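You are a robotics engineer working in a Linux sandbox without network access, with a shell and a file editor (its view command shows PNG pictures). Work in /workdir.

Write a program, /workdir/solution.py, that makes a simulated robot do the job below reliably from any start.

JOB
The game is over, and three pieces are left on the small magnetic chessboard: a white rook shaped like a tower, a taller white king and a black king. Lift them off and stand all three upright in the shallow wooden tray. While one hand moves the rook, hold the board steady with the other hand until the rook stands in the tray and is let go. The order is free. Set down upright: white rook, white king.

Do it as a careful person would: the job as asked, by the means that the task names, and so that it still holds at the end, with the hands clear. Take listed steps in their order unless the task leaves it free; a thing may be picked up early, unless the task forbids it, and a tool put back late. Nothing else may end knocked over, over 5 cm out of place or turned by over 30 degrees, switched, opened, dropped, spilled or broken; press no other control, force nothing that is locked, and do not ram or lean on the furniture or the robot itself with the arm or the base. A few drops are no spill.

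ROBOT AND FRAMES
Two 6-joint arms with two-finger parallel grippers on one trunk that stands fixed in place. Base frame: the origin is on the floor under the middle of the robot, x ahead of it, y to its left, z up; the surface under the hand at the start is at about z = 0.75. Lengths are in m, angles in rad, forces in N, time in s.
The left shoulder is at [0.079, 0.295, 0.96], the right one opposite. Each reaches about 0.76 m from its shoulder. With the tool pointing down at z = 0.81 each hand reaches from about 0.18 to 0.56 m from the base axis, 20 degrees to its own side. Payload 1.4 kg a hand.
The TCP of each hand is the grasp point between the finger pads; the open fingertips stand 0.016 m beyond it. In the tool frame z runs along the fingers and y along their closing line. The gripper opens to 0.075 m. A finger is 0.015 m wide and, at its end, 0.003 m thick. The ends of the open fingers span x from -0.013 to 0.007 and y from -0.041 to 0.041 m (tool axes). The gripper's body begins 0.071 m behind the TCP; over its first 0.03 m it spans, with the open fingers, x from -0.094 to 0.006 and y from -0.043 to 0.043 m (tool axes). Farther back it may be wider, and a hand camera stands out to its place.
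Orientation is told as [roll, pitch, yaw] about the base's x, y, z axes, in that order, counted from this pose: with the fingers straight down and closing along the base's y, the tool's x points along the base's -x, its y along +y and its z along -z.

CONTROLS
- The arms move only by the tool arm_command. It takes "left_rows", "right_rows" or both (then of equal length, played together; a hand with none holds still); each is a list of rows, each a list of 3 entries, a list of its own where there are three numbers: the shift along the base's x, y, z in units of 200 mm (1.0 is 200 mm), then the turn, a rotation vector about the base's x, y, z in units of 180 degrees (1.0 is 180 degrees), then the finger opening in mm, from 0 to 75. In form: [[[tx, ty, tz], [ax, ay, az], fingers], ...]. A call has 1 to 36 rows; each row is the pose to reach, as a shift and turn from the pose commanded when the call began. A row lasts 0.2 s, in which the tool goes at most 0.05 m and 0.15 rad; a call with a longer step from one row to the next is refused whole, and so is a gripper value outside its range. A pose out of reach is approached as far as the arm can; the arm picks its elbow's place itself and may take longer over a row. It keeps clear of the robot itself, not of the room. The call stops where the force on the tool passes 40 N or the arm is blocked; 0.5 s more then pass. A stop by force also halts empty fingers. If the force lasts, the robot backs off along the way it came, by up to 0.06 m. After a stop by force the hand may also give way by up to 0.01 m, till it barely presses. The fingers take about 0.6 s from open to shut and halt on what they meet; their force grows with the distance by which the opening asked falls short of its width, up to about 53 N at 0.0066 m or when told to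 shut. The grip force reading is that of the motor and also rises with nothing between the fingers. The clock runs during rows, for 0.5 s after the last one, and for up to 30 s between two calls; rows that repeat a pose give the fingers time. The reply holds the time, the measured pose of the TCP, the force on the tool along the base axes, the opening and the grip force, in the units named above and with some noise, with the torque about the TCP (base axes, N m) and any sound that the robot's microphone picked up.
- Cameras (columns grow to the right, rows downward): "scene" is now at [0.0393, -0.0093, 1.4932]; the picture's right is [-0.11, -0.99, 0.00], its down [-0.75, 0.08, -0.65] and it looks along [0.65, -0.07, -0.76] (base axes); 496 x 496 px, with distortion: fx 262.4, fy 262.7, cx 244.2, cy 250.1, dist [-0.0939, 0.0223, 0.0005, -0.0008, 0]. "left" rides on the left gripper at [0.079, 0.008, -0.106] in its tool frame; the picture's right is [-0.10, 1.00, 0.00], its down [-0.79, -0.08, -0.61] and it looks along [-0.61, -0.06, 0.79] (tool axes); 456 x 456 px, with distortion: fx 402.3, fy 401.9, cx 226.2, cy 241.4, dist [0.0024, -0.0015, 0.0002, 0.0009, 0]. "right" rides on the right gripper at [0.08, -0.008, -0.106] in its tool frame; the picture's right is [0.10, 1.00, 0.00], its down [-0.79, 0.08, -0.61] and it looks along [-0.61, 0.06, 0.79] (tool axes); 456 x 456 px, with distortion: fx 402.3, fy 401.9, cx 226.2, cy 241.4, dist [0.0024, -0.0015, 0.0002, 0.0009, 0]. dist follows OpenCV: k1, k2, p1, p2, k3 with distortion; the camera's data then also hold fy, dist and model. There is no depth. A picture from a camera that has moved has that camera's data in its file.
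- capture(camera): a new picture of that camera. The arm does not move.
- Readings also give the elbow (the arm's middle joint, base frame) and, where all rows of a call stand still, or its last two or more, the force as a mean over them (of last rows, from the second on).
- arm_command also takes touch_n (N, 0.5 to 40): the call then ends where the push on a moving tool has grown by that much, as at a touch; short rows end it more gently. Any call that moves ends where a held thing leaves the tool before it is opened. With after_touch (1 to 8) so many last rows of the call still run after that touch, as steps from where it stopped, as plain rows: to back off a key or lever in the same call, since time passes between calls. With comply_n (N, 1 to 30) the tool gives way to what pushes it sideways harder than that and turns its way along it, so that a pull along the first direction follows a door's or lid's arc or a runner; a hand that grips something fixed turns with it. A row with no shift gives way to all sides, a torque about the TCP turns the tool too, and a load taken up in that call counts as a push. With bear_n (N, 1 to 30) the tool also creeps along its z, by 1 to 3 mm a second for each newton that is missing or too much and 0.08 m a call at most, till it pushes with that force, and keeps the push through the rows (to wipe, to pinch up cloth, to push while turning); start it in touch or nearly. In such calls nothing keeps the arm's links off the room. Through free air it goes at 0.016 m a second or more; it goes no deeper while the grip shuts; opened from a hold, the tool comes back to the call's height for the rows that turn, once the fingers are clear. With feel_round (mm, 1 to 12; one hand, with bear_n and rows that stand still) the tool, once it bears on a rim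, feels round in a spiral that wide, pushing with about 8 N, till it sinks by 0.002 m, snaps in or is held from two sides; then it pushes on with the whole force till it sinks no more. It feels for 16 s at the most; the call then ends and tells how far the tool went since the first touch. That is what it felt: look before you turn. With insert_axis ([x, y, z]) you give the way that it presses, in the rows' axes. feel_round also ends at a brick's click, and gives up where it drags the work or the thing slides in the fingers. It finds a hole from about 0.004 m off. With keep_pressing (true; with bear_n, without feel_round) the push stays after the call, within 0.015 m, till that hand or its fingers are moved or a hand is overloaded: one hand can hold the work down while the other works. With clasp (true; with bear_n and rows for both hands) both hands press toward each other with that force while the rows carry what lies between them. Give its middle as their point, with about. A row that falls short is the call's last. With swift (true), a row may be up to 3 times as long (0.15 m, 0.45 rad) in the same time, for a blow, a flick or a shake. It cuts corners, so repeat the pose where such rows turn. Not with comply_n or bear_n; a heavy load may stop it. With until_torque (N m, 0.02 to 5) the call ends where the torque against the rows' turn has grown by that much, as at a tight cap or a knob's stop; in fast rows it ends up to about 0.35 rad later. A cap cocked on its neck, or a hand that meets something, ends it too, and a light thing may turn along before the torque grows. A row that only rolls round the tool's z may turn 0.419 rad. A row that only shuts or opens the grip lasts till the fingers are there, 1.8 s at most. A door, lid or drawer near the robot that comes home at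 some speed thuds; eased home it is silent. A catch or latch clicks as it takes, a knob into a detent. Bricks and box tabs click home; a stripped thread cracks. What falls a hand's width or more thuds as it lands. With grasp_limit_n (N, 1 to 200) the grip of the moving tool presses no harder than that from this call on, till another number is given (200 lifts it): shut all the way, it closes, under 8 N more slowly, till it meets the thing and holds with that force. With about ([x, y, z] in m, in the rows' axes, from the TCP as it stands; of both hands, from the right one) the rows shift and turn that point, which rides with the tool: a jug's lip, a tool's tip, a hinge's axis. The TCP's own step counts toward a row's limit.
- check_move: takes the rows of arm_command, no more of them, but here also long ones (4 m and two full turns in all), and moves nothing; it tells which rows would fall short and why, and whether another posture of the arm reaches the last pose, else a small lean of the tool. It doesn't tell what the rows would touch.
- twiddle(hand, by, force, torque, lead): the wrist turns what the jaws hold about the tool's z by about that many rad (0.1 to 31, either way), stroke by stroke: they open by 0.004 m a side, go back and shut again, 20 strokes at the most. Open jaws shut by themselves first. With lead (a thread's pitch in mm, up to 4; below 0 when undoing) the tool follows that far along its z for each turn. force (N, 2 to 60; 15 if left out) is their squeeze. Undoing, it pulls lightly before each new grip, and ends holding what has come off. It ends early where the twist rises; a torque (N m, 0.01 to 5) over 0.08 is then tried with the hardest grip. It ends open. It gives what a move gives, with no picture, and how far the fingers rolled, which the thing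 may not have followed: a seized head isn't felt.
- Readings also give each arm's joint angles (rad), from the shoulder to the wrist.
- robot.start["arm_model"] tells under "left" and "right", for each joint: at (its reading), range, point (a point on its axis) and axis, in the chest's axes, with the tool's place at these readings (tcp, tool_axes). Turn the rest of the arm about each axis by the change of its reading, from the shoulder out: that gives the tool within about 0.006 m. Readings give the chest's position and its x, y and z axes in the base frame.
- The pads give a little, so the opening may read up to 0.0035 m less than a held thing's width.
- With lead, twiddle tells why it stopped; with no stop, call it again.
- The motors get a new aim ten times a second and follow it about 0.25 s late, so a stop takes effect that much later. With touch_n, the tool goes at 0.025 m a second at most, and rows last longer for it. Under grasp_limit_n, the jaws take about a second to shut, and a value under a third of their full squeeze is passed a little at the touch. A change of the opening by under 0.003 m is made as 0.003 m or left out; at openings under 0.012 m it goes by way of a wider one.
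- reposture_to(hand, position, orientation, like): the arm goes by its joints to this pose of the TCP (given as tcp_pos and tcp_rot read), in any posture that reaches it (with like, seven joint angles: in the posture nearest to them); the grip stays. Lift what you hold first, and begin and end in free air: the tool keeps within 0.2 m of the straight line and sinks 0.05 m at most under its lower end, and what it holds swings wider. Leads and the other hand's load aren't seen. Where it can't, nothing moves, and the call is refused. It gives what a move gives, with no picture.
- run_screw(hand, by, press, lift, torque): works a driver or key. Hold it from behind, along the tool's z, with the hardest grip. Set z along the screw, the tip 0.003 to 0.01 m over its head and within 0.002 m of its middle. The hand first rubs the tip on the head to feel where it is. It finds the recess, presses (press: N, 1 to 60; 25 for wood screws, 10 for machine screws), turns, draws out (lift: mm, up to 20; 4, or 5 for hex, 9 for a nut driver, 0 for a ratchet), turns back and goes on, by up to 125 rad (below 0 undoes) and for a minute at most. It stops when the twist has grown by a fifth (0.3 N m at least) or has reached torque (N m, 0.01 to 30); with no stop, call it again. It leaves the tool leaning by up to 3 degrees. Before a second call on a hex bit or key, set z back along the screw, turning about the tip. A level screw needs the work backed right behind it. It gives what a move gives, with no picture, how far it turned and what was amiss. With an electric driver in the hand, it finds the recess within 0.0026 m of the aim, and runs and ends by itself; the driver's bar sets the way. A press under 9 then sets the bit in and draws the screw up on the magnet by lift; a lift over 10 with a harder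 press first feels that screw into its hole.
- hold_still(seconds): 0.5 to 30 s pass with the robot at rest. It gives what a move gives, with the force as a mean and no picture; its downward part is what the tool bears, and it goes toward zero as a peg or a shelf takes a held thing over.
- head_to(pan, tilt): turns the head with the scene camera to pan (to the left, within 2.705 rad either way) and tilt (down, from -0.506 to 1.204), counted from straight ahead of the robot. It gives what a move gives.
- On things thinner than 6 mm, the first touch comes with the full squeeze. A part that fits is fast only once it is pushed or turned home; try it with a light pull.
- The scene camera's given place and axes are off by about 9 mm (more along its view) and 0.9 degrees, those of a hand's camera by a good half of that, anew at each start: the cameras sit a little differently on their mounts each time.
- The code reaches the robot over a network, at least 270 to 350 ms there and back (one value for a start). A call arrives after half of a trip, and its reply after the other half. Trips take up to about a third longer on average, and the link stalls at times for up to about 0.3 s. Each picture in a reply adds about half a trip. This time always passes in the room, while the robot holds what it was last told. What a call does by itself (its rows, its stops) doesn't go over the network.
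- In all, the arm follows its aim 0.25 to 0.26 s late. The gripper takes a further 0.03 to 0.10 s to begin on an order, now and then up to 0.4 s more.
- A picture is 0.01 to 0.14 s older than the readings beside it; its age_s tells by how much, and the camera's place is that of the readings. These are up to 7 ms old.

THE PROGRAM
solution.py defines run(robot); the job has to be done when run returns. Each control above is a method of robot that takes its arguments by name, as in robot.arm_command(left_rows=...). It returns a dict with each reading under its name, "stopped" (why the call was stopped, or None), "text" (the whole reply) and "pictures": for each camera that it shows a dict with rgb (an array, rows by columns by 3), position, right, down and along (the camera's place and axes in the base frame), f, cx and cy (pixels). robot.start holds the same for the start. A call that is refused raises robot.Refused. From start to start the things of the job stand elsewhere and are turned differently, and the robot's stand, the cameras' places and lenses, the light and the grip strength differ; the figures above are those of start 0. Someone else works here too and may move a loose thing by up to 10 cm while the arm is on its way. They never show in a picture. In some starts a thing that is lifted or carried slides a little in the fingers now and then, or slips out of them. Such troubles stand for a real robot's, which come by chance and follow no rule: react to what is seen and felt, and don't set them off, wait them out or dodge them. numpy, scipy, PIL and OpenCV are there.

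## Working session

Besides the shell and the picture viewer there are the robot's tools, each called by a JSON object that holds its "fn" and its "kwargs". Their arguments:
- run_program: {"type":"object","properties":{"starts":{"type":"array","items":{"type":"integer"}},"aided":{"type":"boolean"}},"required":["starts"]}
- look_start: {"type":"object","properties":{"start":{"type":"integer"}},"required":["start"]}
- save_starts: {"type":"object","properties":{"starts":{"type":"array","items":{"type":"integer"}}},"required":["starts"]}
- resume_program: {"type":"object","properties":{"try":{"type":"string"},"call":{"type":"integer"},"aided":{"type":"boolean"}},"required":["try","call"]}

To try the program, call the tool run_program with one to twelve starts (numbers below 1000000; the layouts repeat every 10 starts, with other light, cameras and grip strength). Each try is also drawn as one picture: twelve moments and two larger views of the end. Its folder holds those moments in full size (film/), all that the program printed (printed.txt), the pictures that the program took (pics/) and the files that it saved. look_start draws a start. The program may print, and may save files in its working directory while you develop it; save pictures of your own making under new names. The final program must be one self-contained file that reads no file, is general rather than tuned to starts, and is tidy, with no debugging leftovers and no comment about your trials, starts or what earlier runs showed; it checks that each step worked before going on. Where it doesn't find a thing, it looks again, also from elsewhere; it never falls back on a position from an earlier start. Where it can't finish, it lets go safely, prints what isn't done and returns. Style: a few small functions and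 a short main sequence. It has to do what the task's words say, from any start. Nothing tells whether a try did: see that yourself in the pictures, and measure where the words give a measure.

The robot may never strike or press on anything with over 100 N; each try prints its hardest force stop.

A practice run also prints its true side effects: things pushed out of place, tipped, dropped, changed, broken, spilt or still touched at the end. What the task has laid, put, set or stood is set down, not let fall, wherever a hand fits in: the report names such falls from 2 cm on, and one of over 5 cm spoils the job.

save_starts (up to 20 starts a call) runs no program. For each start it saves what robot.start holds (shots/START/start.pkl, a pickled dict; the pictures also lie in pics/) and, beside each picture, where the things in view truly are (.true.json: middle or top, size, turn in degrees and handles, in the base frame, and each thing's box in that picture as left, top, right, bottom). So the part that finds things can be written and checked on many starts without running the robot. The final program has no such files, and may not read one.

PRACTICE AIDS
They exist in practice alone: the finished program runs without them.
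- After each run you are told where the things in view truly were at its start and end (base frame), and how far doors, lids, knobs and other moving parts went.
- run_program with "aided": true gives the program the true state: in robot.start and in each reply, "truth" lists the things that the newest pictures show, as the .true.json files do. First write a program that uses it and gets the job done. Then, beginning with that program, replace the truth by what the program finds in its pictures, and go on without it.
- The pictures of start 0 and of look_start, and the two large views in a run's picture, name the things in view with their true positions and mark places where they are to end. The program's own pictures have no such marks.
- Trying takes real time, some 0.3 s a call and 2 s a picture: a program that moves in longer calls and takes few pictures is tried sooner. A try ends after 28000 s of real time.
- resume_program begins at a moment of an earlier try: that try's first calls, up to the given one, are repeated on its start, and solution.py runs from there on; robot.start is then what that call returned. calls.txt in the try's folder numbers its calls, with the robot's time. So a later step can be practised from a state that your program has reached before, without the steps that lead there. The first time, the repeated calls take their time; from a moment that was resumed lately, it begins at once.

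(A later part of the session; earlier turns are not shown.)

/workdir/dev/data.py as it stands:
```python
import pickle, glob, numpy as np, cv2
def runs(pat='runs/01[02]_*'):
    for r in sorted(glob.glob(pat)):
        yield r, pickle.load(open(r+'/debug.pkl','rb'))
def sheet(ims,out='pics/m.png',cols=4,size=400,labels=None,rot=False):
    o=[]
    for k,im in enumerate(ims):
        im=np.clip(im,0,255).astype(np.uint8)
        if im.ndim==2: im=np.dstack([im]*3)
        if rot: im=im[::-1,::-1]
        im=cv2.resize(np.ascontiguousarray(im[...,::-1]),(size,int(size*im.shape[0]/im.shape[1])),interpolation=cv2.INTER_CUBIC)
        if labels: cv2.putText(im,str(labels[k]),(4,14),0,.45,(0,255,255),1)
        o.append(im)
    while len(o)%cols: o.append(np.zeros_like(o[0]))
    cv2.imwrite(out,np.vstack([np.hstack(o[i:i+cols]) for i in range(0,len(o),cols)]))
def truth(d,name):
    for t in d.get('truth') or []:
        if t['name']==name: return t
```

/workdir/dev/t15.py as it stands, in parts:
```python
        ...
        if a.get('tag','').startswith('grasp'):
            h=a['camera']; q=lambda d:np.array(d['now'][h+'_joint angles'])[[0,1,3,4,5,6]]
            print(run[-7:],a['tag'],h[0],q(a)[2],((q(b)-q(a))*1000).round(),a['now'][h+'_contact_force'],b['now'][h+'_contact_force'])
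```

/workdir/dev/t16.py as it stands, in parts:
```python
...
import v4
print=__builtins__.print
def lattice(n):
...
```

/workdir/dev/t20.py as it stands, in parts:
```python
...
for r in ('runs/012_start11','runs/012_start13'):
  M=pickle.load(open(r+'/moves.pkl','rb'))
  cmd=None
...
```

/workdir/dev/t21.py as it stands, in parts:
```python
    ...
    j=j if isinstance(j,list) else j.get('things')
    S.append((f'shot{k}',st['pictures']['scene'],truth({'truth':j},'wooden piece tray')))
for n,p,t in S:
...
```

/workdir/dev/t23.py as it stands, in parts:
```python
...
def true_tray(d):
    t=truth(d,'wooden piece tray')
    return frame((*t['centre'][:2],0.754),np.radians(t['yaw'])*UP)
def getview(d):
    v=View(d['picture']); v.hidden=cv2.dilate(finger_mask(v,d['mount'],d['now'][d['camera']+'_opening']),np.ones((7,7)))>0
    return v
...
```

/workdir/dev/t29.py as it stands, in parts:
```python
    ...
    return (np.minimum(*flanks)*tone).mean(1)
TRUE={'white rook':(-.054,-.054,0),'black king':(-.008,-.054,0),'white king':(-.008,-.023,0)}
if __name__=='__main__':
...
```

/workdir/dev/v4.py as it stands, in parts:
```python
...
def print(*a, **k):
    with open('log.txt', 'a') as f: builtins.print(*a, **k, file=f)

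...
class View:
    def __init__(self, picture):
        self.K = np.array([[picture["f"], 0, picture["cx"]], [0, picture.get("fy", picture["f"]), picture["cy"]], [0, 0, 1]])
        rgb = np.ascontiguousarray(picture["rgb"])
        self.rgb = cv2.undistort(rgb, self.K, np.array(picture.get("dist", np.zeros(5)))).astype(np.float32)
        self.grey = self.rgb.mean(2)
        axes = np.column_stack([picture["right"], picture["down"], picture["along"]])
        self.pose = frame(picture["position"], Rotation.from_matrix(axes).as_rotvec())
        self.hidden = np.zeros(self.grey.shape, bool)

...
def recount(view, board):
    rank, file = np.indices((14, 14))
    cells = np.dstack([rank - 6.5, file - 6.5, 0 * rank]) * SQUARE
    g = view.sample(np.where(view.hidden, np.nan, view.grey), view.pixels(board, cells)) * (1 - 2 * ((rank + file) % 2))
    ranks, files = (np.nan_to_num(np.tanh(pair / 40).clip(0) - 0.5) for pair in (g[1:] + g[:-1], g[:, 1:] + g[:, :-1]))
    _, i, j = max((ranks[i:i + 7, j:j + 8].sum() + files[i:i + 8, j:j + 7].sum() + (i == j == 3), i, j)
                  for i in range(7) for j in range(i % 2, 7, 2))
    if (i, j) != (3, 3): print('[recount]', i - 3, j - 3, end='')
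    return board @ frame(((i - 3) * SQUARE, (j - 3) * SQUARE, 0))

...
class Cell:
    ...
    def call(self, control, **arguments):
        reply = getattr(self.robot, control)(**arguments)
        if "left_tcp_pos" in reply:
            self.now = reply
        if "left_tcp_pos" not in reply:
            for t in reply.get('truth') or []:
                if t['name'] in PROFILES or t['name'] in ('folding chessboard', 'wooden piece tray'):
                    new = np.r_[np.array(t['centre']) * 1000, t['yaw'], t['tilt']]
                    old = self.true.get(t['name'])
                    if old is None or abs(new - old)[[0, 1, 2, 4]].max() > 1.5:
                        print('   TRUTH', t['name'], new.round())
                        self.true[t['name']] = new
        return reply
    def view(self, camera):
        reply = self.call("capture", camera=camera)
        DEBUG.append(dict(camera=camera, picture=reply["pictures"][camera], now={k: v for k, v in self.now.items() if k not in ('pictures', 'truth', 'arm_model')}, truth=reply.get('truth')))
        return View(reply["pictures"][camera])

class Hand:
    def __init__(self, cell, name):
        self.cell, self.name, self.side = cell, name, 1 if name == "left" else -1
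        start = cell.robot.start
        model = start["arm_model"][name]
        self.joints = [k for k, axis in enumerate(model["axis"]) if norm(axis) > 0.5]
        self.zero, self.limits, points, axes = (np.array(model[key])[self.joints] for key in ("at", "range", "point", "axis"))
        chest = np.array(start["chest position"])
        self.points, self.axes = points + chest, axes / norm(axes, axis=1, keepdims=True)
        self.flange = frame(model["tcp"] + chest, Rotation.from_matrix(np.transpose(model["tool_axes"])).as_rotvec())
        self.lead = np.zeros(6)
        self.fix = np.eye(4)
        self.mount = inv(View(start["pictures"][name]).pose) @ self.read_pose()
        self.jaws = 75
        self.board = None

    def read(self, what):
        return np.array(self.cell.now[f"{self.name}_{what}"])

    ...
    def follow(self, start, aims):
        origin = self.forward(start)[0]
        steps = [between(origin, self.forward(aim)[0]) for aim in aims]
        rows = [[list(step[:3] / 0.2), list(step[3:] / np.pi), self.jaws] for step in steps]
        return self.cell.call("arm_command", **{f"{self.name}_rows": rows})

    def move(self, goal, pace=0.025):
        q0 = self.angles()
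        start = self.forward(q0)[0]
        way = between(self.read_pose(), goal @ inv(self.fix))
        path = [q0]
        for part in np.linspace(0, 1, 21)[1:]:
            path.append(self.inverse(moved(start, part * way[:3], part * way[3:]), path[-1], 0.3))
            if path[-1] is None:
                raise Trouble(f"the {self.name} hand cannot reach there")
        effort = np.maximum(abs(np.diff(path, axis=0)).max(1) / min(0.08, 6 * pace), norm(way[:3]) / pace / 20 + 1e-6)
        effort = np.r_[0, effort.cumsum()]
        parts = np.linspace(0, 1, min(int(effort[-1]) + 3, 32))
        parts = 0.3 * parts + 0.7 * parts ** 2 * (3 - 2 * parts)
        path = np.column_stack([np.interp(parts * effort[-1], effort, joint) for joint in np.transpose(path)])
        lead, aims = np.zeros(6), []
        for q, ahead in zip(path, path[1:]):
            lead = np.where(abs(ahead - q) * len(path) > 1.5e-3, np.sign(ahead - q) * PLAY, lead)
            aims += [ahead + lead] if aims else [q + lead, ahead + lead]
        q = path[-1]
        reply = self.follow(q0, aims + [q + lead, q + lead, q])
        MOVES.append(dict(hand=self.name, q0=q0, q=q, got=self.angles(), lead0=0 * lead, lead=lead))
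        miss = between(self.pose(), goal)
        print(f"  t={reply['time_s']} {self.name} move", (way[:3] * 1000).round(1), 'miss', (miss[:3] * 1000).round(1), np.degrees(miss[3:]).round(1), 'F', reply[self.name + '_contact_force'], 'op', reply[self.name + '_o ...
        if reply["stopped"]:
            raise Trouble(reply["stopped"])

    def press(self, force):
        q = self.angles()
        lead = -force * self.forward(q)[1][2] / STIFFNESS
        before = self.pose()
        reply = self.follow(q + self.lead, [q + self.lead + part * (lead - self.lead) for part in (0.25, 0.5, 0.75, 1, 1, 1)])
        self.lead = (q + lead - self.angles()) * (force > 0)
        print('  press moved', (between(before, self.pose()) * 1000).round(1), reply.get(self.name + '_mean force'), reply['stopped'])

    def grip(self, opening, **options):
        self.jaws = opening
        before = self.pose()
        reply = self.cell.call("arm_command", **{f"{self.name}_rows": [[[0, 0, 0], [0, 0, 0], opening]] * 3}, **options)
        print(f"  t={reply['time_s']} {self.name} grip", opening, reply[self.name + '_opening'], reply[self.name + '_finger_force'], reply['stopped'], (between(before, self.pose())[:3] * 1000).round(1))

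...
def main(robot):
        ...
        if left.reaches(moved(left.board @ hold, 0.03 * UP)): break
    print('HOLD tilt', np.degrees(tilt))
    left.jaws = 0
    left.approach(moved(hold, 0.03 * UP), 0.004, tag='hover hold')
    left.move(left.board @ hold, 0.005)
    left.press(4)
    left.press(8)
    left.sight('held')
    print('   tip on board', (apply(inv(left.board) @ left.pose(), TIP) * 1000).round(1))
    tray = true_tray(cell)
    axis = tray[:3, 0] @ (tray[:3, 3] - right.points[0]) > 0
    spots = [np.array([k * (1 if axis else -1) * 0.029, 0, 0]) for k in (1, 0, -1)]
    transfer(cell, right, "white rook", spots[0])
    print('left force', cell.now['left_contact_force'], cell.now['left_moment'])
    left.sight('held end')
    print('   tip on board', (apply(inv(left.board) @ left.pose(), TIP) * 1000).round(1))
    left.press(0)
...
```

```bash
cd /workdir && sed -i 's/^print=__builtins__.print/from builtins import print/' dev/t16.py && python3 dev/t29.py
```

```text
start1 ls wr 0.51/0.45 sw0.61 [0,0] L0.5 wk 0.57/0.48 sw0.48 [2,-1] L0.4 bk 0.61/0.40 [0,0] L-0.6 | rs wr 0.50/0.42 sw0.44 [1,1] L0.1 wk 0.33/0.35 sw0.33 [1,0] L0.1 bk 0.61/0.32 [0,0] L-0.9 | rh wr 0.67/0.51 [1,1] L0.1 | lh bk 0.71/0.44 [-1,0] L-0.7 | lh wk 0.65/0.47 [2,-1] L0.4 |
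start10 ls wr 0.61/0.48 sw0.63 [0,0] L0.4 wk 0.47/0.52 sw0.40 [2,-1] L0.3 bk 0.63/0.35 [1,-1] L-0.7 | rs wr 0.50/0.52 sw0.51 [-2,-1] L0.1 wk 0.55/0.41 sw0.40 [0,0] L0.0 bk 0.60/0.35 [0,0] L-0.8 | rh wr 0.54/0.55 [-2,-1] L0.2 | lh bk 0.56/0.41 [0,0] L-0.7 | lh wk 0.57/0.37 [1,-1] L0.6 |
start11 ls wr 0.60/0.33 sw0.44 [0,0] L0.4 wk 0.48/0.34 sw0.39 [0,0] L0.4 bk 0.63/0.50 [0,0] L-0.6 | rs wr 0.51/0.40 sw0.50 [3,2] L0.1 wk 0.33/0.37 sw0.36 [1,0] L0.1 bk 0.50/0.30 [-1,0] L-0.8 | rh wr 0.61/0.49 [1,1] L0.2 | lh bk 0.63/0.41 [-1,0] L-0.6 | lh wk 0.59/0.41 [3,-1] L0.5 |
start13 ls wr 0.58/0.38 sw0.41 [1,-1] L0.4 wk 0.42/0.37 sw0.35 [2,-1] L0.4 bk 0.67/0.56 [2,-2] L-0.7 | rs wr 0.49/0.34 sw0.66 [1,1] L0.2 wk 0.58/0.36 sw0.36 [1,0] L0.1 bk 0.64/0.31 [2,0] L-0.8 | rh wr 0.66/0.41 [1,1] L0.2 | rh bk 0.77/0.64 [-1,-1] L-0.8 | lh wk 0.60/0.57 [2,-1] L0.5 |
start2 ls wr 0.58/0.50 sw0.68 [0,0] L0.6 wk 0.64/0.56 sw0.33 [1,-1] L0.6 bk 0.44/0.36 [0,-1] L-0.5 | rs wr 0.54/0.48 sw0.83 [-2,0] L0.4 wk 0.70/0.36 sw0.40 [1,0] L0.2 bk 0.57/0.32 [2,0] L-0.8 | rh wr 0.64/0.53 [2,1] L0.3 | rh bk 0.70/0.38 [0,0] L-0.7 | lh wk 0.63/0.48 [0,0] L0.6 |
start5 ls wr 0.45/0.39 sw0.67 [0,0] L0.3 wk 0.57/0.40 sw0.42 [0,0] L0.4 bk 0.72/0.47 [1,-1] L-0.6 | rs wr 0.33/0.35 sw0.61 [-1,0] L0.5 wk 0.54/0.30 sw0.45 [-1,-1] L0.5 bk 0.32/0.43 [-1,-1] L-0.7 | rh wr 0.46/0.38 [-2,-1] L0.5 | rh bk 0.36/0.28 [-1,-1] L-0.7 | rh wk 0.64/0.37 [0,0] L0.5 |
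start6 ls wr 0.52/0.28 sw0.53 [0,0] L0.4 wk 0.58/0.27 sw0.41 [2,-2] L0.3 bk 0.61/0.39 [0,0] L-0.6 | rs wr 0.58/0.37 sw0.70 [-2,-1] L0.2 wk 0.70/0.31 sw0.40 [0,0] L0.1 bk 0.65/0.35 [3,1] L-0.8 | rh wr 0.55/0.59 [-2,-1] L0.3 | lh bk 0.52/0.33 [3,-2] L-0.7 | lh wk 0.61/0.42 [2,-1] L0.5 |
start7 ls wr 0.60/0.34 sw0.61 [0,0] L0.5 wk 0.49/0.39 sw0.43 [1,-1] L0.4 bk 0.49/0.38 [1,-1] L-0.6 | rs wr 0.64/0.40 sw0.72 [-3,-2] L0.3 wk 0.65/0.37 sw0.39 [1,0] L0.2 bk 0.50/0.31 [1,0] L-0.7 | rh wr 0.65/0.49 [-2,-1] L0.4 | lh bk 0.50/0.37 [1,-1] L-0.6 | lh wk 0.49/0.34 [2,-1] L0.5 |
start8 ls wr 0.60/0.43 sw0.65 [0,0] L0.6 wk 0.64/0.49 sw0.44 [1,-1] L0.5 bk 0.35/0.22 [-2,1] L-0.5 | rs wr 0.44/0.45 sw0.63 [-1,-1] L0.1 wk 0.50/0.37 sw0.37 [0,0] L0.2 bk 0.51/0.25 [1,0] L-0.8 | rh wr 0.66/0.46 [-1,-1] L0.2 | rh bk 0.47/0.30 [1,1] L-0.8 | lh wk 0.52/0.49 [1,-1] L0.5 |
start9 ls wr 0.56/0.32 sw0.60 [0,0] L0.6 wk 0.47/0.42 sw0.29 [0,0] L0.5 bk 0.54/0.50 [1,-1] L-0.6 | rs wr 0.53/0.37 sw0.62 [3,1] L0.3 wk 0.61/0.30 sw0.32 [1,0] L0.2 bk 0.62/0.38 [1,0] L-0.8 | rh wr 0.45/0.50 [-1,0] L0.3 | rh bk 0.71/0.48 [0,0] L-0.8 | rh wk 0.57/0.35 [2,1] L0.1 |
```

```bash
cd /workdir && cat > dev/v5.py <<'E'
"""Lift the three chess pieces off the magnetic board and stand them upright in the wooden tray.

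The scene camera finds board and tray roughly. The hand cameras measure them closely, which also tells
each hand its true height and tilt. Poses are 4 x 4 matrices; lengths are in m, angles in rad.
"""
import cv2
import numpy as np
from numpy.linalg import inv, norm
from scipy.ndimage import map_coordinates
from scipy.optimize import least_squares
from scipy.spatial.transform import Rotation
import pickle, builtins, traceback  #D
DEBUG, MOVES, TRUE = [], [], {}  #D
def log(*a, **k):  #D
    with open('log.txt', 'a') as f: builtins.print(*a, **k, file=f)  #D
mm = lambda v: (np.asarray(v) * 1000).round(1)  #D

# The things of the job. A piece's profile lists its radius against height.
TABLE_Z = 0.75
SURFACE = {"board": 0.011, "tray": 0.004}
SQUARE, BOARD_HALF = 0.0155, 0.067
TRAY_HALF, TRAY_CORNER, TRAY_RIM = np.array([0.0545, 0.032]), 0.009, 0.0085
ROOK = [(0, 5.9), (2, 5.9), (3, 5), (4, 4.6), (5, 3.6), (8, 3), (12.5, 2.5), (13.5, 3.4), (18, 3.7)]
KING = [(0, 6.1), (2, 6.1), (3, 5), (4, 4.7), (5, 3.6), (8, 2.7), (13.5, 2), (14.5, 3.2), (15.2, 2.1), (19, 2.6),
        (19.8, 1), (23.5, 1)]
PROFILES = {name: np.array(shape) / 1000 for name, shape in
            (("white rook", ROOK), ("black king", KING), ("white king", KING))}

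# The robot. FINGER lists cross sections (z, back x, inner y, outer y); PLAY is the angle that joint friction swallows.
TIP = np.array([0.006, 0, 0.016])
FINGER = [(0.016, -0.005, 0.0005, 0.003), (0.004, -0.015, 0.0008, 0.005), (-0.011, -0.024, 0.001, 0.0072),
          (-0.053, -0.05, 0.003, 0.024), (-0.07, -0.06, 0.003, 0.024)]
PLAY = np.array([3.5, 15.5, 9, 9.5, 4.5, 5.5]) / 1000
STIFFNESS = np.array([80, 80, 80, 40, 10, 10])

LIFT = 0.03
SPACING = 0.028
UP = np.array([0, 0, 1.0])


class Trouble(Exception):
    """A step did not work."""


# ---------------------------------------------------------------- geometry

def frame(shift=(0, 0, 0), turn=(0, 0, 0)):
    T = np.eye(4)
    T[:3, :3] = cv2.Rodrigues(np.array(turn, float))[0]
    T[:3, 3] = shift
    return T


def apply(T, points):
    return np.asarray(points) @ T[:3, :3].T + T[:3, 3]


def between(A, B):
    """The shift and the turn that lead from pose A to pose B."""
    return np.r_[B[:3, 3] - A[:3, 3], Rotation.from_matrix(B[:3, :3] @ A[:3, :3].T).as_rotvec()]


def moved(T, shift, turn=(0, 0, 0)):
    out = frame(turn=turn) @ T
    out[:3, 3] = T[:3, 3] + shift
    return out


def tool_pose(point, yaw, tilt, lean=0.0, at=TIP):
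    """The tool's pose with its spot `at` on point and its fingers tilted from straight down toward yaw."""
    T = frame(turn=yaw * UP) @ frame(turn=(lean, 0, 0)) @ frame(turn=(0, np.pi - tilt, 0))
    T[:3, 3] = point - T[:3, :3] @ at
    return T


def heading(vector):
    return np.arctan2(vector[1], vector[0])


def toward(yaw):
    return np.array([np.cos(yaw), np.sin(yaw), 0])


def unit(vectors):
    return vectors / norm(vectors, axis=-1, keepdims=True)


def grid(centre, half, step):
    d = np.arange(-half, half + step / 2, step)
    return np.asarray(centre) + np.stack(np.meshgrid(d, d, 0, indexing="ij"), -1).reshape(-1, 3)


def ramp(x, low, high):
    return np.clip((x - low) / (high - low), 0, 1)


# ---------------------------------------------------------------- pictures

class View:
    """An undistorted picture. A pose handed to its methods leads from a thing's frame to the camera's."""

    def __init__(self, picture):
        f = picture["f"]
        self.K = np.array([[f, 0, picture["cx"]], [0, picture.get("fy", f), picture["cy"]], [0, 0, 1]])
        distortion = np.array(picture.get("dist", np.zeros(5)))
        self.rgb = cv2.undistort(np.ascontiguousarray(picture["rgb"]), self.K, distortion).astype(np.float32)
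        self.grey = self.rgb.mean(2)
        axes = np.column_stack([picture["right"], picture["down"], picture["along"]])
        self.pose = frame(picture["position"], Rotation.from_matrix(axes).as_rotvec())
        self.hidden = np.zeros(self.grey.shape, bool)

    def pixels(self, pose, points):
        h = apply(pose, points) @ self.K.T
        return h[..., :2] / np.maximum(h[..., 2:], 1e-3)

    def sample(self, image, pose, points):
        """The image's values at these points; nan outside the picture and behind the fingers."""
        if image.ndim == 3:
            return np.stack([self.sample(image[..., c], pose, points) for c in range(3)], -1)
        uv = self.pixels(pose, points)
        return map_coordinates(np.where(self.hidden, np.nan, image), [uv[..., 1], uv[..., 0]], order=1, cval=np.nan)

    def on_plane(self, pose):
        """Where each pixel's ray meets the xy plane of this pose."""
        v, u = np.indices(self.grey.shape)
        h = np.dstack([u, v, np.ones_like(u)]) @ inv(self.K @ pose[:3, [0, 1, 3]]).T
        return h[..., :2] / np.maximum(h[..., 2:], 1e-6)


def fit_edges(view, pose, image, points, across, along, free, slack):
    """Refine the free axes of a pose till the image rises across each model edge.

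    Returns the pose, which edges were met within slack pixels, and which are in view.
    """
    t, s = np.linspace(-1, 1, 21), np.linspace(-1, 1, 5)
    patches = points[:, None, None] + t[:, None, None] * across[:, None, None] + s[:, None] * along[:, None, None]
    steps = np.diag([1e-3] * 3 + [1e-2] * 3)[free]
    for scale in (2, 1.2, 0.6, 0.4, 0.4):
        slope = np.diff(view.sample(image, pose, patches).mean(2))
        rise = slope.sum(1)
        clean = (rise > 20) & (abs(slope).sum(1) < 1.35 * rise)
        if clean.sum() < 20:
            return pose, np.zeros_like(clean), np.isfinite(rise)
        weight = slope[clean].clip(0) ** 2
        offset = weight @ (t[1:] + t[:-1]) / 2 / weight.sum(1)
        seen = view.pixels(pose, points[clean] + offset[:, None] * across[clean])

        def misfit(x):
            trial = pose @ frame(*np.split(x @ steps, 2))
            at = view.pixels(trial, points[clean])
            line, miss = unit(view.pixels(trial, points[clean] + along[clean]) - at), seen - at
            return line[:, 0] * miss[:, 1] - line[:, 1] * miss[:, 0]

        fit = least_squares(misfit, np.zeros(len(free)), loss="cauchy", f_scale=scale * slack)
        pose = pose @ frame(*np.split(fit.x @ steps, 2))
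    clean[clean] = abs(fit.fun) < slack
    return pose, clean, np.isfinite(rise)


def match_from_above(view, height, feature, pattern, least):
    """The pose, in the base frame, where a pattern best matches a feature of the table seen from above."""
    x, y = np.mgrid[0.18:0.92:0.002, -0.5:0.5:0.002]
    points = np.dstack([x, y, np.full_like(x, TABLE_Z + height)])
    uv = view.pixels(inv(view.pose), points).astype(np.float32)
    image = np.float32(feature(cv2.remap(view.rgb, uv, None, cv2.INTER_CUBIC).clip(0, 255)))
    window, best = grid((0, 0, 0), 0.09, 0.002).reshape(91, 91, 3), None
    for yaw in np.radians(np.arange(-90, 90, 2)):
        x, y, _ = np.moveaxis(apply(frame(turn=-yaw * UP), window), 2, 0)
        score = cv2.filter2D(image, -1, np.float32(pattern(x, y)))
        k = np.unravel_index(score.argmax(), score.shape)
        if score[k] > least:
            least, best = score[k], frame(points[k], yaw * UP)
    log('scene', height, round(float(least), 2), None if best is None else (mm(best[:2, 3]), np.degrees(heading(best[:, 0])).round()))  #D
    return best


# ---------------------------------------------------------------- seeing the fingers

def finger_corners(opening):
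    return np.array([[[(x, side * (opening / 2 + y), z) for x in (TIP[0], back) for y in (inner, outer)]
                      for z, back, inner, outer in FINGER] for side in (-1, 1)])


def finger_mask(view, tool, opening):
    mask = np.zeros(view.grey.shape, np.uint8)
    for finger in np.round(16 * view.pixels(tool, finger_corners(opening))).astype(np.int32):
        for section in zip(finger, finger[1:]):
            cv2.fillConvexPoly(mask, cv2.convexHull(np.vstack(section)), 255, cv2.LINE_AA, 4)
    return mask


def locate_fingers(views, tool, opening):
    """The tool's true pose before its camera, from the tips: they alone stay dark in all of the views."""
    view, red = views[0], np.max([v.rgb[..., 0] for v in views], axis=0)
    tips = np.array([TIP + (0, side * (opening / 2 + 0.0017), 0) for side in (-1, 1)])
    for reach in (65, 6):
        shape = cv2.GaussianBlur(255 - finger_mask(view, tool, opening).astype(np.float32), (0, 0), 0.8)
        seen, worst = view.pixels(tool, tips), 1
        for k, (u, v) in enumerate(np.round(seen).astype(int)):
            u0, v0 = max(u - 16 - reach, 0), v - 10 - reach
            match = cv2.matchTemplate(red[v0:v + 19 + reach, u0:u + 17 + reach], shape[v - 10:v + 19, u - 16:u + 17],
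                                      cv2.TM_CCOEFF_NORMED)
            _, best, _, peak = cv2.minMaxLoc(cv2.resize(match, None, fx=5, fy=5, interpolation=cv2.INTER_CUBIC))
            seen[k] += (np.array(peak) - 2) / 5 + (u0 - u + 16, v0 - v + 10)
            worst = min(worst, best)
        fit = least_squares(lambda x: (view.pixels(tool, tips + x) - seen).ravel(), np.zeros(3), x_scale=1e-3)
        tool = tool @ frame(fit.x)
    log('tips', round(worst, 3), fit.fun.round(1))  #D
    return tool if worst > 0.85 and abs(fit.fun).max() < 4 else None


# ---------------------------------------------------------------- seeing the board

def squares(count):
    """The centres of count x count squares, and their colours (1 light, -1 dark)."""
    rank, file = np.indices((count, count))
    return np.dstack([rank - (count - 1) / 2, file - (count - 1) / 2, 0 * rank]) * SQUARE, 1 - 2 * ((rank + file) % 2)


def find_board(view):
    def contrast(rgb):
        return np.tanh((rgb[..., 2] - cv2.GaussianBlur(rgb[..., 2], (0, 0), 6)) / 15)

    def checker(x, y):
        wave = np.sin(np.pi * x / SQUARE) * np.sin(np.pi * y / SQUARE) * (np.maximum(abs(x), abs(y)) < 4 * SQUARE)
        return wave / abs(wave).sum()

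    return match_from_above(view, SURFACE["board"], contrast, checker, 0.45)


def align_board(view, board):
    """Swing a rough pose about the camera till its squares fall on light and dark ones."""
    centres, light = squares(8)
    image = cv2.GaussianBlur(view.grey, (0, 0), 1.0)
    shifts = np.mgrid[-75:76:3, -75:76:3].reshape(2, -1).T
    options = []
    for yaw in np.radians([-8, -4, 0, 4, 8]):
        for pitch in np.radians([-4, 0, 4]):
            trial = moved(board @ frame(turn=yaw * UP), 0, (pitch, 0, 0))
            uv = np.round(view.pixels(trial, centres)).astype(int) + shifts[:, None, None]
            g = image[uv[..., 1].clip(0, len(image) - 1), uv[..., 0].clip(0, len(image.T) - 1)] * light
            score = sum(np.tanh(pair / 50).sum((1, 2)) for pair in (g[:, 1:] + g[:, :-1], g[:, :, 1:] + g[:, :, :-1]))
            options.append((score.max(), trial, shifts[score.argmax()]))
    _, board, shift = max(options, key=lambda option: option[0])
    ray = inv(view.K) @ np.r_[view.pixels(board, (0, 0, 0)) + shift, 1]
    return frame(turn=Rotation.align_vectors([ray], [board[:3, 3]])[0].as_rotvec()) @ board


def recount_squares(view, board):
    """Shift a pose by whole squares till the chequered area ends where the board's does."""
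    centres, light = squares(14)
    colour = view.sample(np.log(view.rgb + 15), board, centres[:, :, None] + grid((0, 0, 0), SQUARE / 4, SQUARE / 4))
    pale, dark = (np.nanmedian(colour[3:11, 3:11][light[3:11, 3:11] == sign], axis=(0, 1)) for sign in (1, -1))
    off = colour - np.where(light[..., None, None] > 0, pale, dark)
    alike = (abs(off.mean(3)) < 0.4 * (pale - dark).mean()) & (abs(off[..., 0] - off[..., 2]) < 0.25)
    votes = np.where(np.isfinite(off[..., 0]), alike - 0.6, 0).mean(2)
    _, i, j = max((votes[i:i + 8, j:j + 8].sum(), i, j) for i in range(7) for j in range(i % 2, 7, 2))
    if (i, j) != (3, 3): log('[recount]', i - 3, j - 3, end='')  #D
    return board @ frame(((i - 3) * SQUARE, (j - 3) * SQUARE, 0))


def locate_board(view, guess):
    centres, light = squares(8)
    middles = np.r_[(centres[1:] + centres[:-1]).reshape(-1, 3), (centres[:, 1:] + centres[:, :-1]).reshape(-1, 3)] / 2
    axes = np.repeat([(SQUARE, 0, 0), (0, SQUARE, 0)], 56, axis=0)
    edges = middles, 0.4 * axes * np.r_[light[1:].ravel(), light[:, 1:].ravel()][:, None], axes[::-1] / 4
    for rough in (False, True):
        board = align_board(view, guess) if rough else guess
        for _ in range(3):
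            fitted, met, in_view = fit_edges(view, board, view.grey, *edges, range(6), 0.8)
            log(f'[fit {met.sum()}/{in_view.sum()}]', end='')  #D
            if met.sum() < 25:
                break
            board = recount_squares(view, fitted)
            if np.allclose(board, fitted) and met.sum() > in_view.sum() / 2:
                return board
    return None


# ---------------------------------------------------------------- seeing the tray

def find_tray(view):
    def wood(rgb):
        red, green, blue = np.moveaxis(cv2.GaussianBlur(rgb, (0, 0), 0.7), 2, 0)
        hue = (green - blue) / np.maximum(red - blue, 10)
        yellower = hue - np.median(hue[red - blue > np.percentile(red - blue, 70)])
        darker = cv2.medianBlur(red.astype(np.uint8), 91) - red
        return ramp(yellower, -0.01, 0.08) * ramp(darker, 0, 15) * (red > 1.02 * green) * (red > 1.1 * blue)

    def block(x, y):
        out = np.maximum(abs(x) - TRAY_HALF[0], abs(y) - TRAY_HALF[1])
        inside, around = out < 0, (out > 0.003) & (out < 0.015)
        return inside / inside.sum() - around / around.sum()

    return match_from_above(view, SURFACE["tray"], wood, block, 0.5)


def tray_outline(tray):
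    """The tray's silhouette as edges, 24 a side: its foot on the sides that face the camera, elsewhere its rim."""
    ring = np.array([toward(yaw)[:2] for yaw in np.linspace(-np.pi / 4, 7 * np.pi / 4, 96, endpoint=False)])
    ring *= TRAY_HALF / abs(ring).max(1, keepdims=True)
    core = ring.clip(TRAY_CORNER - TRAY_HALF, TRAY_HALF - TRAY_CORNER)
    out = unit(ring - core)
    near = ((inv(tray)[:2, 3] - ring) * out).sum(1) > 0
    return (np.c_[core + TRAY_CORNER * out, np.where(near, -0.001, TRAY_RIM)],
            0.003 * np.c_[out, np.where(near, -1, 1)], 0.001 * np.cross(UP, np.c_[out, 0 * near]))


def locate_tray(view, guess):
    rgb = cv2.GaussianBlur(view.rgb, (0, 0), 0.8)
    orange = rgb[..., 0] - rgb[..., 1]
    tone = np.log(rgb + 8) @ (-1.5, 2, -0.85)  # higher on wood than on the table, in shade and in glare
    wood = ramp(tone - np.median(tone[orange > np.percentile(orange, 90)]), 0.05, 0.3) * (orange > 0)
    for reach, step, turns in ((0.036, 0.003, range(-12, 13, 4)), (0.12, 0.005, range(-30, 31, 6))):
        shifts, options = grid((0, 0, 0), reach, step), []
        for turn in np.radians(turns):
            trial = guess @ frame(turn=turn * UP)
            points, across, _ = tray_outline(trial)
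            inside, *outside = (view.sample(wood, trial, points + k * across + shifts[:, None]) for k in (-0.8, 0.8, 2))
            score = np.nansum(inside - np.fmax(*outside), axis=1)
            options.append((score.max(), trial @ frame(shifts[score.argmax()])))
        tray = max(options, key=lambda option: option[0])[1]
        tray, met, in_view = fit_edges(view, tray, -100 * wood, *tray_outline(tray), [0, 1, 2, 5], 2.5)
        log(f'[tray {met.reshape(4, -1).sum(1)}/{in_view.sum()}]', end='')  #D
        if np.sort(met.reshape(4, -1).sum(1))[1] >= 7 and met.sum() > 0.45 * in_view.sum():
            return tray
    return None


# ---------------------------------------------------------------- seeing the pieces

def silhouette(base, name, feet):
    """A piece standing at each of feet, as the camera sees it: points up its middle, sideways, and half widths."""
    rays = unit(feet + 0.01 * UP - inv(base)[:3, 3])
    sideways = unit(np.cross(rays, UP))
    dip = max(abs(rays.mean(0) @ UP), 0.1)
    z = np.linspace(0, PROFILES[name][-1, 0], 48)
    rise = z * np.sqrt(1 - dip ** 2)
    rows = np.arange(-0.005 * dip, rise[-1], 0.0008)[:, None]
    widths = np.sqrt((np.interp(z, *PROFILES[name].T) ** 2 - ((rows - rise) / dip) ** 2).max(1, keepdims=True))
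    return feet[:, None] + rows * np.cross(sideways, rays)[:, None], sideways[:, None], widths


def piece_evidence(view, board):
    """For each colour, from -1 to 1: how much more each pixel looks like a piece than like what lies behind it."""
    centres, light = squares(8)
    rgb = cv2.GaussianBlur(view.rgb, (0, 0), 0.6) + 5
    bright, yellow = np.log(rgb.mean(2)), np.log(rgb[..., 0] / rgb[..., 2])
    xy = view.on_plane(board)
    far = abs(xy).max(2)
    rank, file = np.moveaxis(np.clip(xy / SQUARE + 4, 0, 7.99).astype(int), 2, 0)

    def level(image, sign):
        values = view.sample(image, board, centres)
        known = (light == sign) & np.isfinite(values)
        nearest = norm(centres[:, :, None] - centres[known], axis=3).argsort(2)[..., :7]
        return np.median(values[known][nearest], axis=2)[rank, file]

    shade = ramp((bright - level(bright, -1)) / (level(bright, 1) - level(bright, -1)), 0.35, 0.65)
    tint = yellow - level(yellow, 1)
    beyond = far > BOARD_HALF
    pale = np.where(far < 4 * SQUARE, light[rank, file] > 0, ~beyond)
    side = abs(view.on_plane(board @ frame(-SURFACE["board"] * UP))).max(2) < BOARD_HALF + 0.004
    on_light, on_dark = (cv2.dilate(np.uint8(mask), np.ones((3, 3))) > 0 for mask in (pale, np.where(beyond, side, ~pale)))
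    white = np.select([beyond, on_light], [1.2, 0.5 + 1.5 * ramp(tint, 0.03, 0.11)], 2) * (1 - ramp(tint, 0.5, 0.7))
    black = np.select([on_dark, beyond], [1, 1.5], 2)
    return {"white": shade * white - 1, "black": (1 - shade) * black - 1}


def best_on_board(sights, name, feet):
    """Where among feet the piece's silhouette gathers most evidence, and how much (about 1 for a clear piece)."""
    for _ in range(2):
        score = 0
        for view, board, evidence in sights:
            middle, sideways, widths = silhouette(board, name, feet)
            for part in np.linspace(-0.86, 0.86, 7):
                values = view.sample(evidence[name.split()[0]], board, middle + part * widths * sideways)
                score = score + np.nan_to_num(values) @ widths[:, 0] / (0.6 * len(sights))
        foot = feet[score.argmax()]
        feet = grid(foot, 0.002, 0.0004)
    return score.max(), foot


def find_pieces(sights, names):
    """The feet of these pieces in the board's frame, for the naming that explains the pictures best."""
    options = []
    for order in (names, names[::-1]):
        free, found = grid((0, 0, 0), 0.062, 0.002), {}
        for name in order:
            found[name] = best_on_board(sights, name, free)
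            free = free[norm(free - found[name][1], axis=1) > 0.011]
        options.append(found)
    found = max(options, key=lambda option: sum(score for score, _ in option.values()))
    log('pieces', {n: (round(float(s), 2), mm(p[:2]).tolist()) for n, (s, p) in found.items()}, [round(float(sum(s for s, _ in o.values())), 2) for o in options])  #D
    return {name: foot for name, (score, foot) in found.items() if score > -1}


def best_outline(view, base, name, feet):
    """Where among feet both flanks of a standing piece show against a plain ground, and what share of them."""
    colour = np.log(cv2.GaussianBlur(view.rgb, (0, 0), 0.6) + 15)
    colour += 2 * (colour - colour.mean(2, keepdims=True))
    middle, sideways, widths = silhouette(base, name, feet)
    flanks = []
    for side in (-sideways, sideways):
        inner, outer, beyond = (view.sample(colour, base, middle + (widths + d) * side) for d in (-8e-4, 8e-4, 24e-4))
        flanks.append(ramp(np.nan_to_num(norm(inner - outer, axis=2) - norm(outer - beyond, axis=2)), 0.03, 0.2))
    score = np.minimum(*flanks).mean(1)
    return score.max(), feet[score.argmax()]


# ---------------------------------------------------------------- the robot

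class Cell:
    """The robot's latest readings and what is known of the things."""

    def __init__(self, robot):
        self.robot, self.now = robot, robot.start
        self.hands = [Hand(self, "left"), Hand(self, "right")]
        self.things = {}  # board and tray, as the scene camera places them
        self.pieces = {}  # feet in the board's frame
        self.placed = {}  # feet in the tray's frame

    def act(self, control, **arguments):
        self.now = getattr(self.robot, control)(**arguments)
        if self.now["stopped"]:
            raise Trouble(self.now["stopped"])

    def view(self, camera):
        reply = self.robot.capture(camera=camera)
        DEBUG.append(dict(camera=camera, picture=reply["pictures"][camera], now={k: v for k, v in self.now.items() if k not in ('pictures', 'truth', 'arm_model')}, truth=reply.get('truth')))  #D
        for t in reply.get('truth') or []:  #D
            if t['name'] in PROFILES or t['name'] in ('folding chessboard', 'wooden piece tray'):  #D
                new, old = np.r_[np.array(t['centre']) * 1000, t['yaw'], t['tilt']], TRUE.get(t['name'])  #D
                if old is None or abs(new - old)[[0, 1, 2, 4]].max() > 1.5:  #D
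                    log('   TRUTH', t['name'], new.round()); TRUE[t['name']] = new  #D
        return View(reply["pictures"][camera])


class Hand:
    """One arm and its camera. Its poses are its own best estimate, which the camera keeps level and at true height."""

    def __init__(self, cell, name):
        self.cell, self.name, self.side = cell, name, 1 if name == "left" else -1
        start = cell.robot.start
        model, chest = start["arm_model"][name], np.array(start["chest position"])
        self.joints = [k for k, axis in enumerate(model["axis"]) if norm(axis) > 0.5]
        self.zero, self.limits, points, axes = (np.array(model[key])[self.joints]
                                                for key in ("at", "range", "point", "axis"))
        self.points, self.axes = points + chest, unit(axes)
        self.flange = frame(model["tcp"] + chest, Rotation.from_matrix(np.transpose(model["tool_axes"])).as_rotvec())
        self.views = [View(start["pictures"][name])]  # pictures of the open fingers, till they are located
        self.mount = self.read_mount = inv(self.views[0].pose) @ self.read_pose()
        self.fix = np.eye(4)  # from the pose that is read to the true one
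        self.lead = np.zeros(6)  # how far the joints' aims lie ahead of them
        self.things = {}  # board and tray, as this hand places them
        self.jaws, self.held, self.pressing = 75, None, False

    def read(self, what):
        return np.array(self.cell.now[f"{self.name}_{what}"])

    def angles(self):
        return self.read("joint angles")[self.joints]

    def read_pose(self):
        turn = Rotation.from_euler("xyz", self.read("tcp_rot")) * Rotation.from_euler("y", np.pi)
        return frame(self.read("tcp_pos"), turn.as_rotvec())

    def pose(self):
        return self.read_pose() @ self.fix

    def off(self, goal):
        return norm(between(self.pose(), goal) * [1, 1, 1, 0.04, 0.04, 0.04])

    def bearing(self, point):
        return heading(point - self.points[0])

    def forward(self, q):
        """The tool's pose and Jacobian at these joint angles."""
        T, hinges = np.eye(4), []
        for point, axis, turn in zip(self.points, self.axes, q - self.zero):
            hinges.append((apply(T, point), T[:3, :3] @ axis))
            T = T @ frame(point, axis * turn) @ frame(-point)
        T = T @ self.flange
        points, axes = np.swapaxes(hinges, 0, 1)
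        return T, np.hstack([np.cross(axes, T[:3, 3] - points), axes]).T

    def inverse(self, goal, q, elbow):
        """Joint angles near q that reach goal with the elbow bent by at least so much, or None."""
        low, high = self.limits.T + [[0.04], [-0.04]]
        low[2] = elbow
        for _ in range(25):
            T, jacobian = self.forward(q)
            miss = between(T, goal)
            if norm(miss) < 2e-5:
                return q
            step = np.linalg.solve(jacobian.T @ jacobian + 1e-6 * np.eye(6), jacobian.T @ miss)
            q = np.clip(q + step / max(1, abs(step).max() / 0.4), low, high)
        return None

    def reaches(self, pose, elbow=0.55):
        guess = np.array([-self.side * self.bearing(pose[:3, 3]), 1.0, 1.2, 0.6, 1.57, 0])
        return self.inverse(pose @ inv(self.fix), guess, elbow) is not None

    def follow(self, aims, keep, **options):
        """Play a list of joint aims; keep is the share of the last aim's lead that the next call allows for."""
        origin = self.forward(self.angles() + self.lead)[0]
        steps = [between(origin, self.forward(aim)[0]) for aim in aims]
        self.lead = np.zeros(6)
        rows = [[list(step[:3] / 0.2), list(step[3:] / np.pi), self.jaws] for step in steps]
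        self.cell.act("arm_command", **{f"{self.name}_rows": rows}, **options)
        self.lead = keep * (aims[-1] - self.angles())

    def move(self, goal, pace=0.025):
        """Go to goal, rising early and sinking late, with each joint's aim ahead of it by its play."""
        path = [self.angles()]
        start = self.forward(path[0])[0]
        way = between(self.read_pose(), goal @ inv(self.fix))
        parts = np.linspace(0, 1, 21)[1:, None]
        shifts = parts * way[:3] + parts * (1 - parts) * min(abs(way[2]), norm(way[:2])) * UP
        for shift, turn in zip(shifts, parts * way[3:]):
            path.append(self.inverse(moved(start, shift, turn), path[-1], 0.3))
            if path[-1] is None:
                raise Trouble(f"the {self.name} hand cannot reach there")
        rows = np.maximum(abs(np.diff(path, axis=0)).max(1) / min(0.08, 6 * pace), norm(way[:3]) / pace / 20 + 1e-6)
        rows = np.r_[0, rows.cumsum()]
        t = np.linspace(0, 1, min(int(rows[-1]) + 3, 32))
        eased = rows[-1] * (0.3 * t + 0.7 * t ** 2 * (3 - 2 * t))
        path = np.column_stack([np.interp(eased, rows, joint) for joint in np.transpose(path)])
        lead, aims = np.zeros(6), []
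        for q, ahead in zip(path, path[1:]):
            lead = np.where(abs(ahead - q) * len(path) > 1.5e-3, np.sign(ahead - q) * PLAY, lead)
            aims += [ahead + lead] if aims else [q + lead, ahead + lead]
        self.follow(aims + [aims[-1], aims[-1], path[-1]], 0.7)
        miss, now = between(self.pose(), goal), self.cell.now  #D
        MOVES.append(dict(hand=self.name, q0=path[0], q=path[-1], got=self.angles(), lead=lead, miss=miss, way=way))  #D
        log(f"  t={now['time_s']} {self.name} move", mm(way[:3]), 'miss', mm(miss[:3]), 'F', now[self.name + '_contact_force'], 'op', now[self.name + '_opening'], *[l for l in now['text'].split('\n') if not l.startswith(('left_', 'right_', 'chest', 'head', 'time', 'left joints', 'right joints'))])  #D

    def settle(self, goal, pace):
        for _ in range(4):
            self.move(goal, pace)
            if self.off(goal) < 0.003:
                break

    def rise(self, height):
        self.move(moved(self.pose(), height * UP), 0.005)

    def park(self):
        goal = tool_pose(np.array([0.30, 0.30 * self.side, 0.955]), 0, 0)
        if self.off(goal) > 0.03:
            self.move(goal, 0.03)

    def press(self, force):
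        """Let the soft joints push straight down with this force. Returns how far the hand sank."""
        q, height = self.angles(), self.pose()[2, 3]
        before = self.pose()  #D
        lead = -force * self.forward(q)[1][2] / STIFFNESS
        self.follow([q + self.lead + part * (lead - self.lead) for part in (0.25, 0.5, 0.75, 1, 1, 1)], 1)
        log('  press', force, 'moved', mm(between(before, self.pose())[:3]), self.cell.now.get(self.name + '_mean force'))  #D
        return height - self.pose()[2, 3]

    def grip(self, opening):
        self.jaws = opening
        before = self.pose()  #D
        self.follow([self.angles() + self.lead] * 3, 1, grasp_limit_n=15)
        log(f"  {self.name} grip", opening, self.read('opening'), self.read('finger_force'), mm(between(before, self.pose())[:3]))  #D

    def has_piece(self):
        return self.jaws == 0 and self.read("opening") > 0.002

    def look(self):
        view = self.cell.view(self.name)
        view.hidden = cv2.dilate(finger_mask(view, self.mount, self.read("opening")), np.ones((7, 7))) > 0
        DEBUG[-1].update(mount=self.mount, pose=self.pose(), tag=traceback.extract_stack()[-3].name + '/' + traceback.extract_stack()[-4].name, things=dict(self.things))  #D
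        return view

    def sight(self, thing):
        """Measure the board or tray, and by it the hand's height and tilt. Returns (view, its pose there) or None."""
        view = self.look()
        read = view.pose @ self.read_mount
        tool = read @ self.fix
        seen = {"board": locate_board, "tray": locate_tray}[thing](view, self.mount @ inv(tool) @ self.things[thing])
        if seen is None:
            log('   no sight of', thing)  #D
            return None
        in_hand = inv(self.mount) @ seen
        level = moved(tool, 0, Rotation.align_vectors([UP], [(tool @ in_hand)[:3, 2]])[0].as_rotvec())
        level[2, 3] += TABLE_Z + SURFACE[thing] - (level @ in_hand)[2, 3]
        log('   sight', self.name, thing, 'dz', mm(between(tool, level)[2]), np.degrees(between(tool, level)[3:5]).round(1), 'moved', mm(between(self.things[thing], level @ in_hand)[:2]), np.degrees(between(self.things[thing], level @ in_hand)[5]).round(1), 'crept', mm(norm(read[:3, 3] - self.read_pose()[:3, 3])))  #D
        if norm(between(tool, level) / [1, 1, 0.04, 0.2, 0.2, 1]) > 1:
            return None
        self.fix, self.things[thing] = inv(read) @ level, level @ in_hand
        DEBUG[-1].update(seen=seen, thing=thing, pose=self.pose())  #D
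        return view, seen

    def overlook(self, point, dip=0.73):
        """Bring the camera to where it looks down on point from as near as the arm allows."""
        yaw = self.bearing(point)
        for distance in np.arange(0.21, 0.5, 0.03):
            for angle in (dip, dip - 0.1, dip - 0.2):
                eye = point + distance * (np.sin(angle) * UP - np.cos(angle) * toward(yaw))
                pose = tool_pose(eye, yaw, 1.2 - angle, at=inv(self.mount)[:3, 3])
                if self.reaches(pose, 0.7):
                    return self.move(pose)
        raise Trouble(f"the {self.name} camera cannot get a view")

    def approach(self, thing, pose, above, pace=0.025):
        """Go to a pose in a thing's frame by way of a look from farther back. Returns the last sight of the thing."""
        back = above * UP - 0.03 * toward(heading(pose[:, 2]))
        self.move(self.things[thing] @ moved(pose, back), pace)
        sight = self.sight(thing)
        if sight is None:
            raise Trouble(f"the {thing} is not where it was")
        for _ in range(4):
            self.move(self.things[thing] @ pose, 0.008)
            sight = self.sight(thing) or sight
            if self.off(self.things[thing] @ pose) < 0.005:
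                break
        return sight


# ---------------------------------------------------------------- planning

def clearance(hand, pose, feet):
    """The least gap between the open fingers or the camera at this pose and pieces that stand at feet."""
    corners = finger_corners(0.021)
    camera = apply(inv(hand.mount), grid((0, 0, 0), 0.02, 0.01))
    points = apply(pose, np.r_[np.linspace(corners[:, :-1], corners[:, 1:], 5).reshape(-1, 3), camera])
    gaps = [norm(points - foot - UP * (points - foot)[:, 2:].clip(0, 0.021), axis=1).min() - 0.005 for foot in feet]
    return min(gaps, default=1)


def other_pieces(cell, hand, name):
    return [apply(hand.things[thing], foot) for thing, feet in (("board", cell.pieces), ("tray", cell.placed))
            for other, foot in feet.items() if other != name]


def roomiest(cell, hand, name, poses):
    """The first of these poses that keeps clear of the other pieces, else the one that comes nearest to it."""
    best, room = None, -np.inf
    for pose in poses:
        gap = clearance(hand, pose, other_pieces(cell, hand, name))
        log('   gap', mm(gap))  #D
        if gap > room:
            best, room = pose, gap
        if room > 0.006:
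            break
    return best


def grasps(hand, name, foot):
    """Poses that pinch a piece's stem, each as steep as the arm can reach with its elbow well bent."""
    for yaw in hand.bearing(foot) + np.array([0, -0.3, 0.3, -0.6, 0.6]):
        for tilt in np.radians(np.arange(30, 62)):
            tip = foot + 0.43 * PROFILES[name][-1, 0] * UP + (0.009 * np.sin(tilt) - 0.006) * toward(yaw)
            pose = tool_pose(tip, yaw, tilt)
            if hand.reaches(moved(pose, LIFT * UP), np.interp(tilt, (0.78, 1.0), (0.9, 0.5))):
                yield pose
                break


def tilt_of(pose):
    return np.arccos(-pose[2, 2])


def plan_grasp(cell, name, hands):
    """The hand that takes the piece best, and its grasp in the board's frame."""
    plans = []
    for hand in hands:
        pose = roomiest(cell, hand, name, grasps(hand, name, apply(hand.things["board"], cell.pieces[name])))
        if pose is not None:
            plans.append((tilt_of(pose) + 0.03 * hand.side, hand, inv(hand.things["board"]) @ pose))
    if not plans:
        raise Trouble(f"the {name} is out of reach")
    return min(plans, key=lambda plan: plan[0])[1:]


def plan_put(cell, hand, name, spot):
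    """The pose, in the tray's frame, that stands the held piece on spot with the camera clear of the table."""
    foot = apply(hand.things["tray"], spot)
    lean = frame(turn=(0, max(tilt_of(inv(hand.held)) - 0.91, 0), 0))
    poses = [frame(foot, (hand.bearing(foot) + turn) * UP) @ lean @ inv(hand.held) for turn in (0, -0.3, 0.3, -0.6, 0.6)]
    pose = roomiest(cell, hand, name, (pose for pose in poses if hand.reaches(moved(pose, LIFT * UP), 0.5)))
    if pose is None:
        raise Trouble("the tray is out of reach")
    return inv(hand.things["tray"]) @ pose


def next_spot(cell, hand):
    """The pieces go in a row along the tray, beginning at the end that is farther from the hand."""
    tray = hand.things["tray"]
    first = next(iter(cell.placed.values()), inv(tray)[:3, :3] @ (tray[:3, 3] - hand.points[0]))
    spots = [np.array([k * np.sign(first[0]) * SPACING, 0, 0]) for k in (1, 0, -1)]
    return max(spots, key=lambda spot: min([0.017] + [norm(spot - foot) for foot in cell.placed.values()]))


# ---------------------------------------------------------------- the steps of the job

def look_around(cell):
    """Find board and tray with the scene camera."""
    found = {}
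    for pan, tilt in ((0, 0.98), (0.35, 0.9), (-0.35, 0.9), (0, 0.75)):
        cell.act("head_to", pan=pan, tilt=tilt)
        view = cell.view("scene")
        for thing, find in (("board", find_board), ("tray", find_tray)):
            if thing not in found and (pose := find(view)) is not None:
                turned_round = pose[:, 0] @ cell.things.get(thing, pose)[:, 0] < 0
                found[thing] = cell.things[thing] = pose @ frame(turn=np.pi * turned_round * UP)
        if len(found) == 2:
            break
    if len(cell.things) < 2:
        raise Trouble("the board and the tray are not both in sight")


def inspect_board(cell, hand):
    """Look the board over with a hand's camera; the first time, also locate that hand's fingers."""
    board = hand.things["board"] = cell.things["board"]
    for dip in (0.73, 0.95, 0.55):
        if hand.views:
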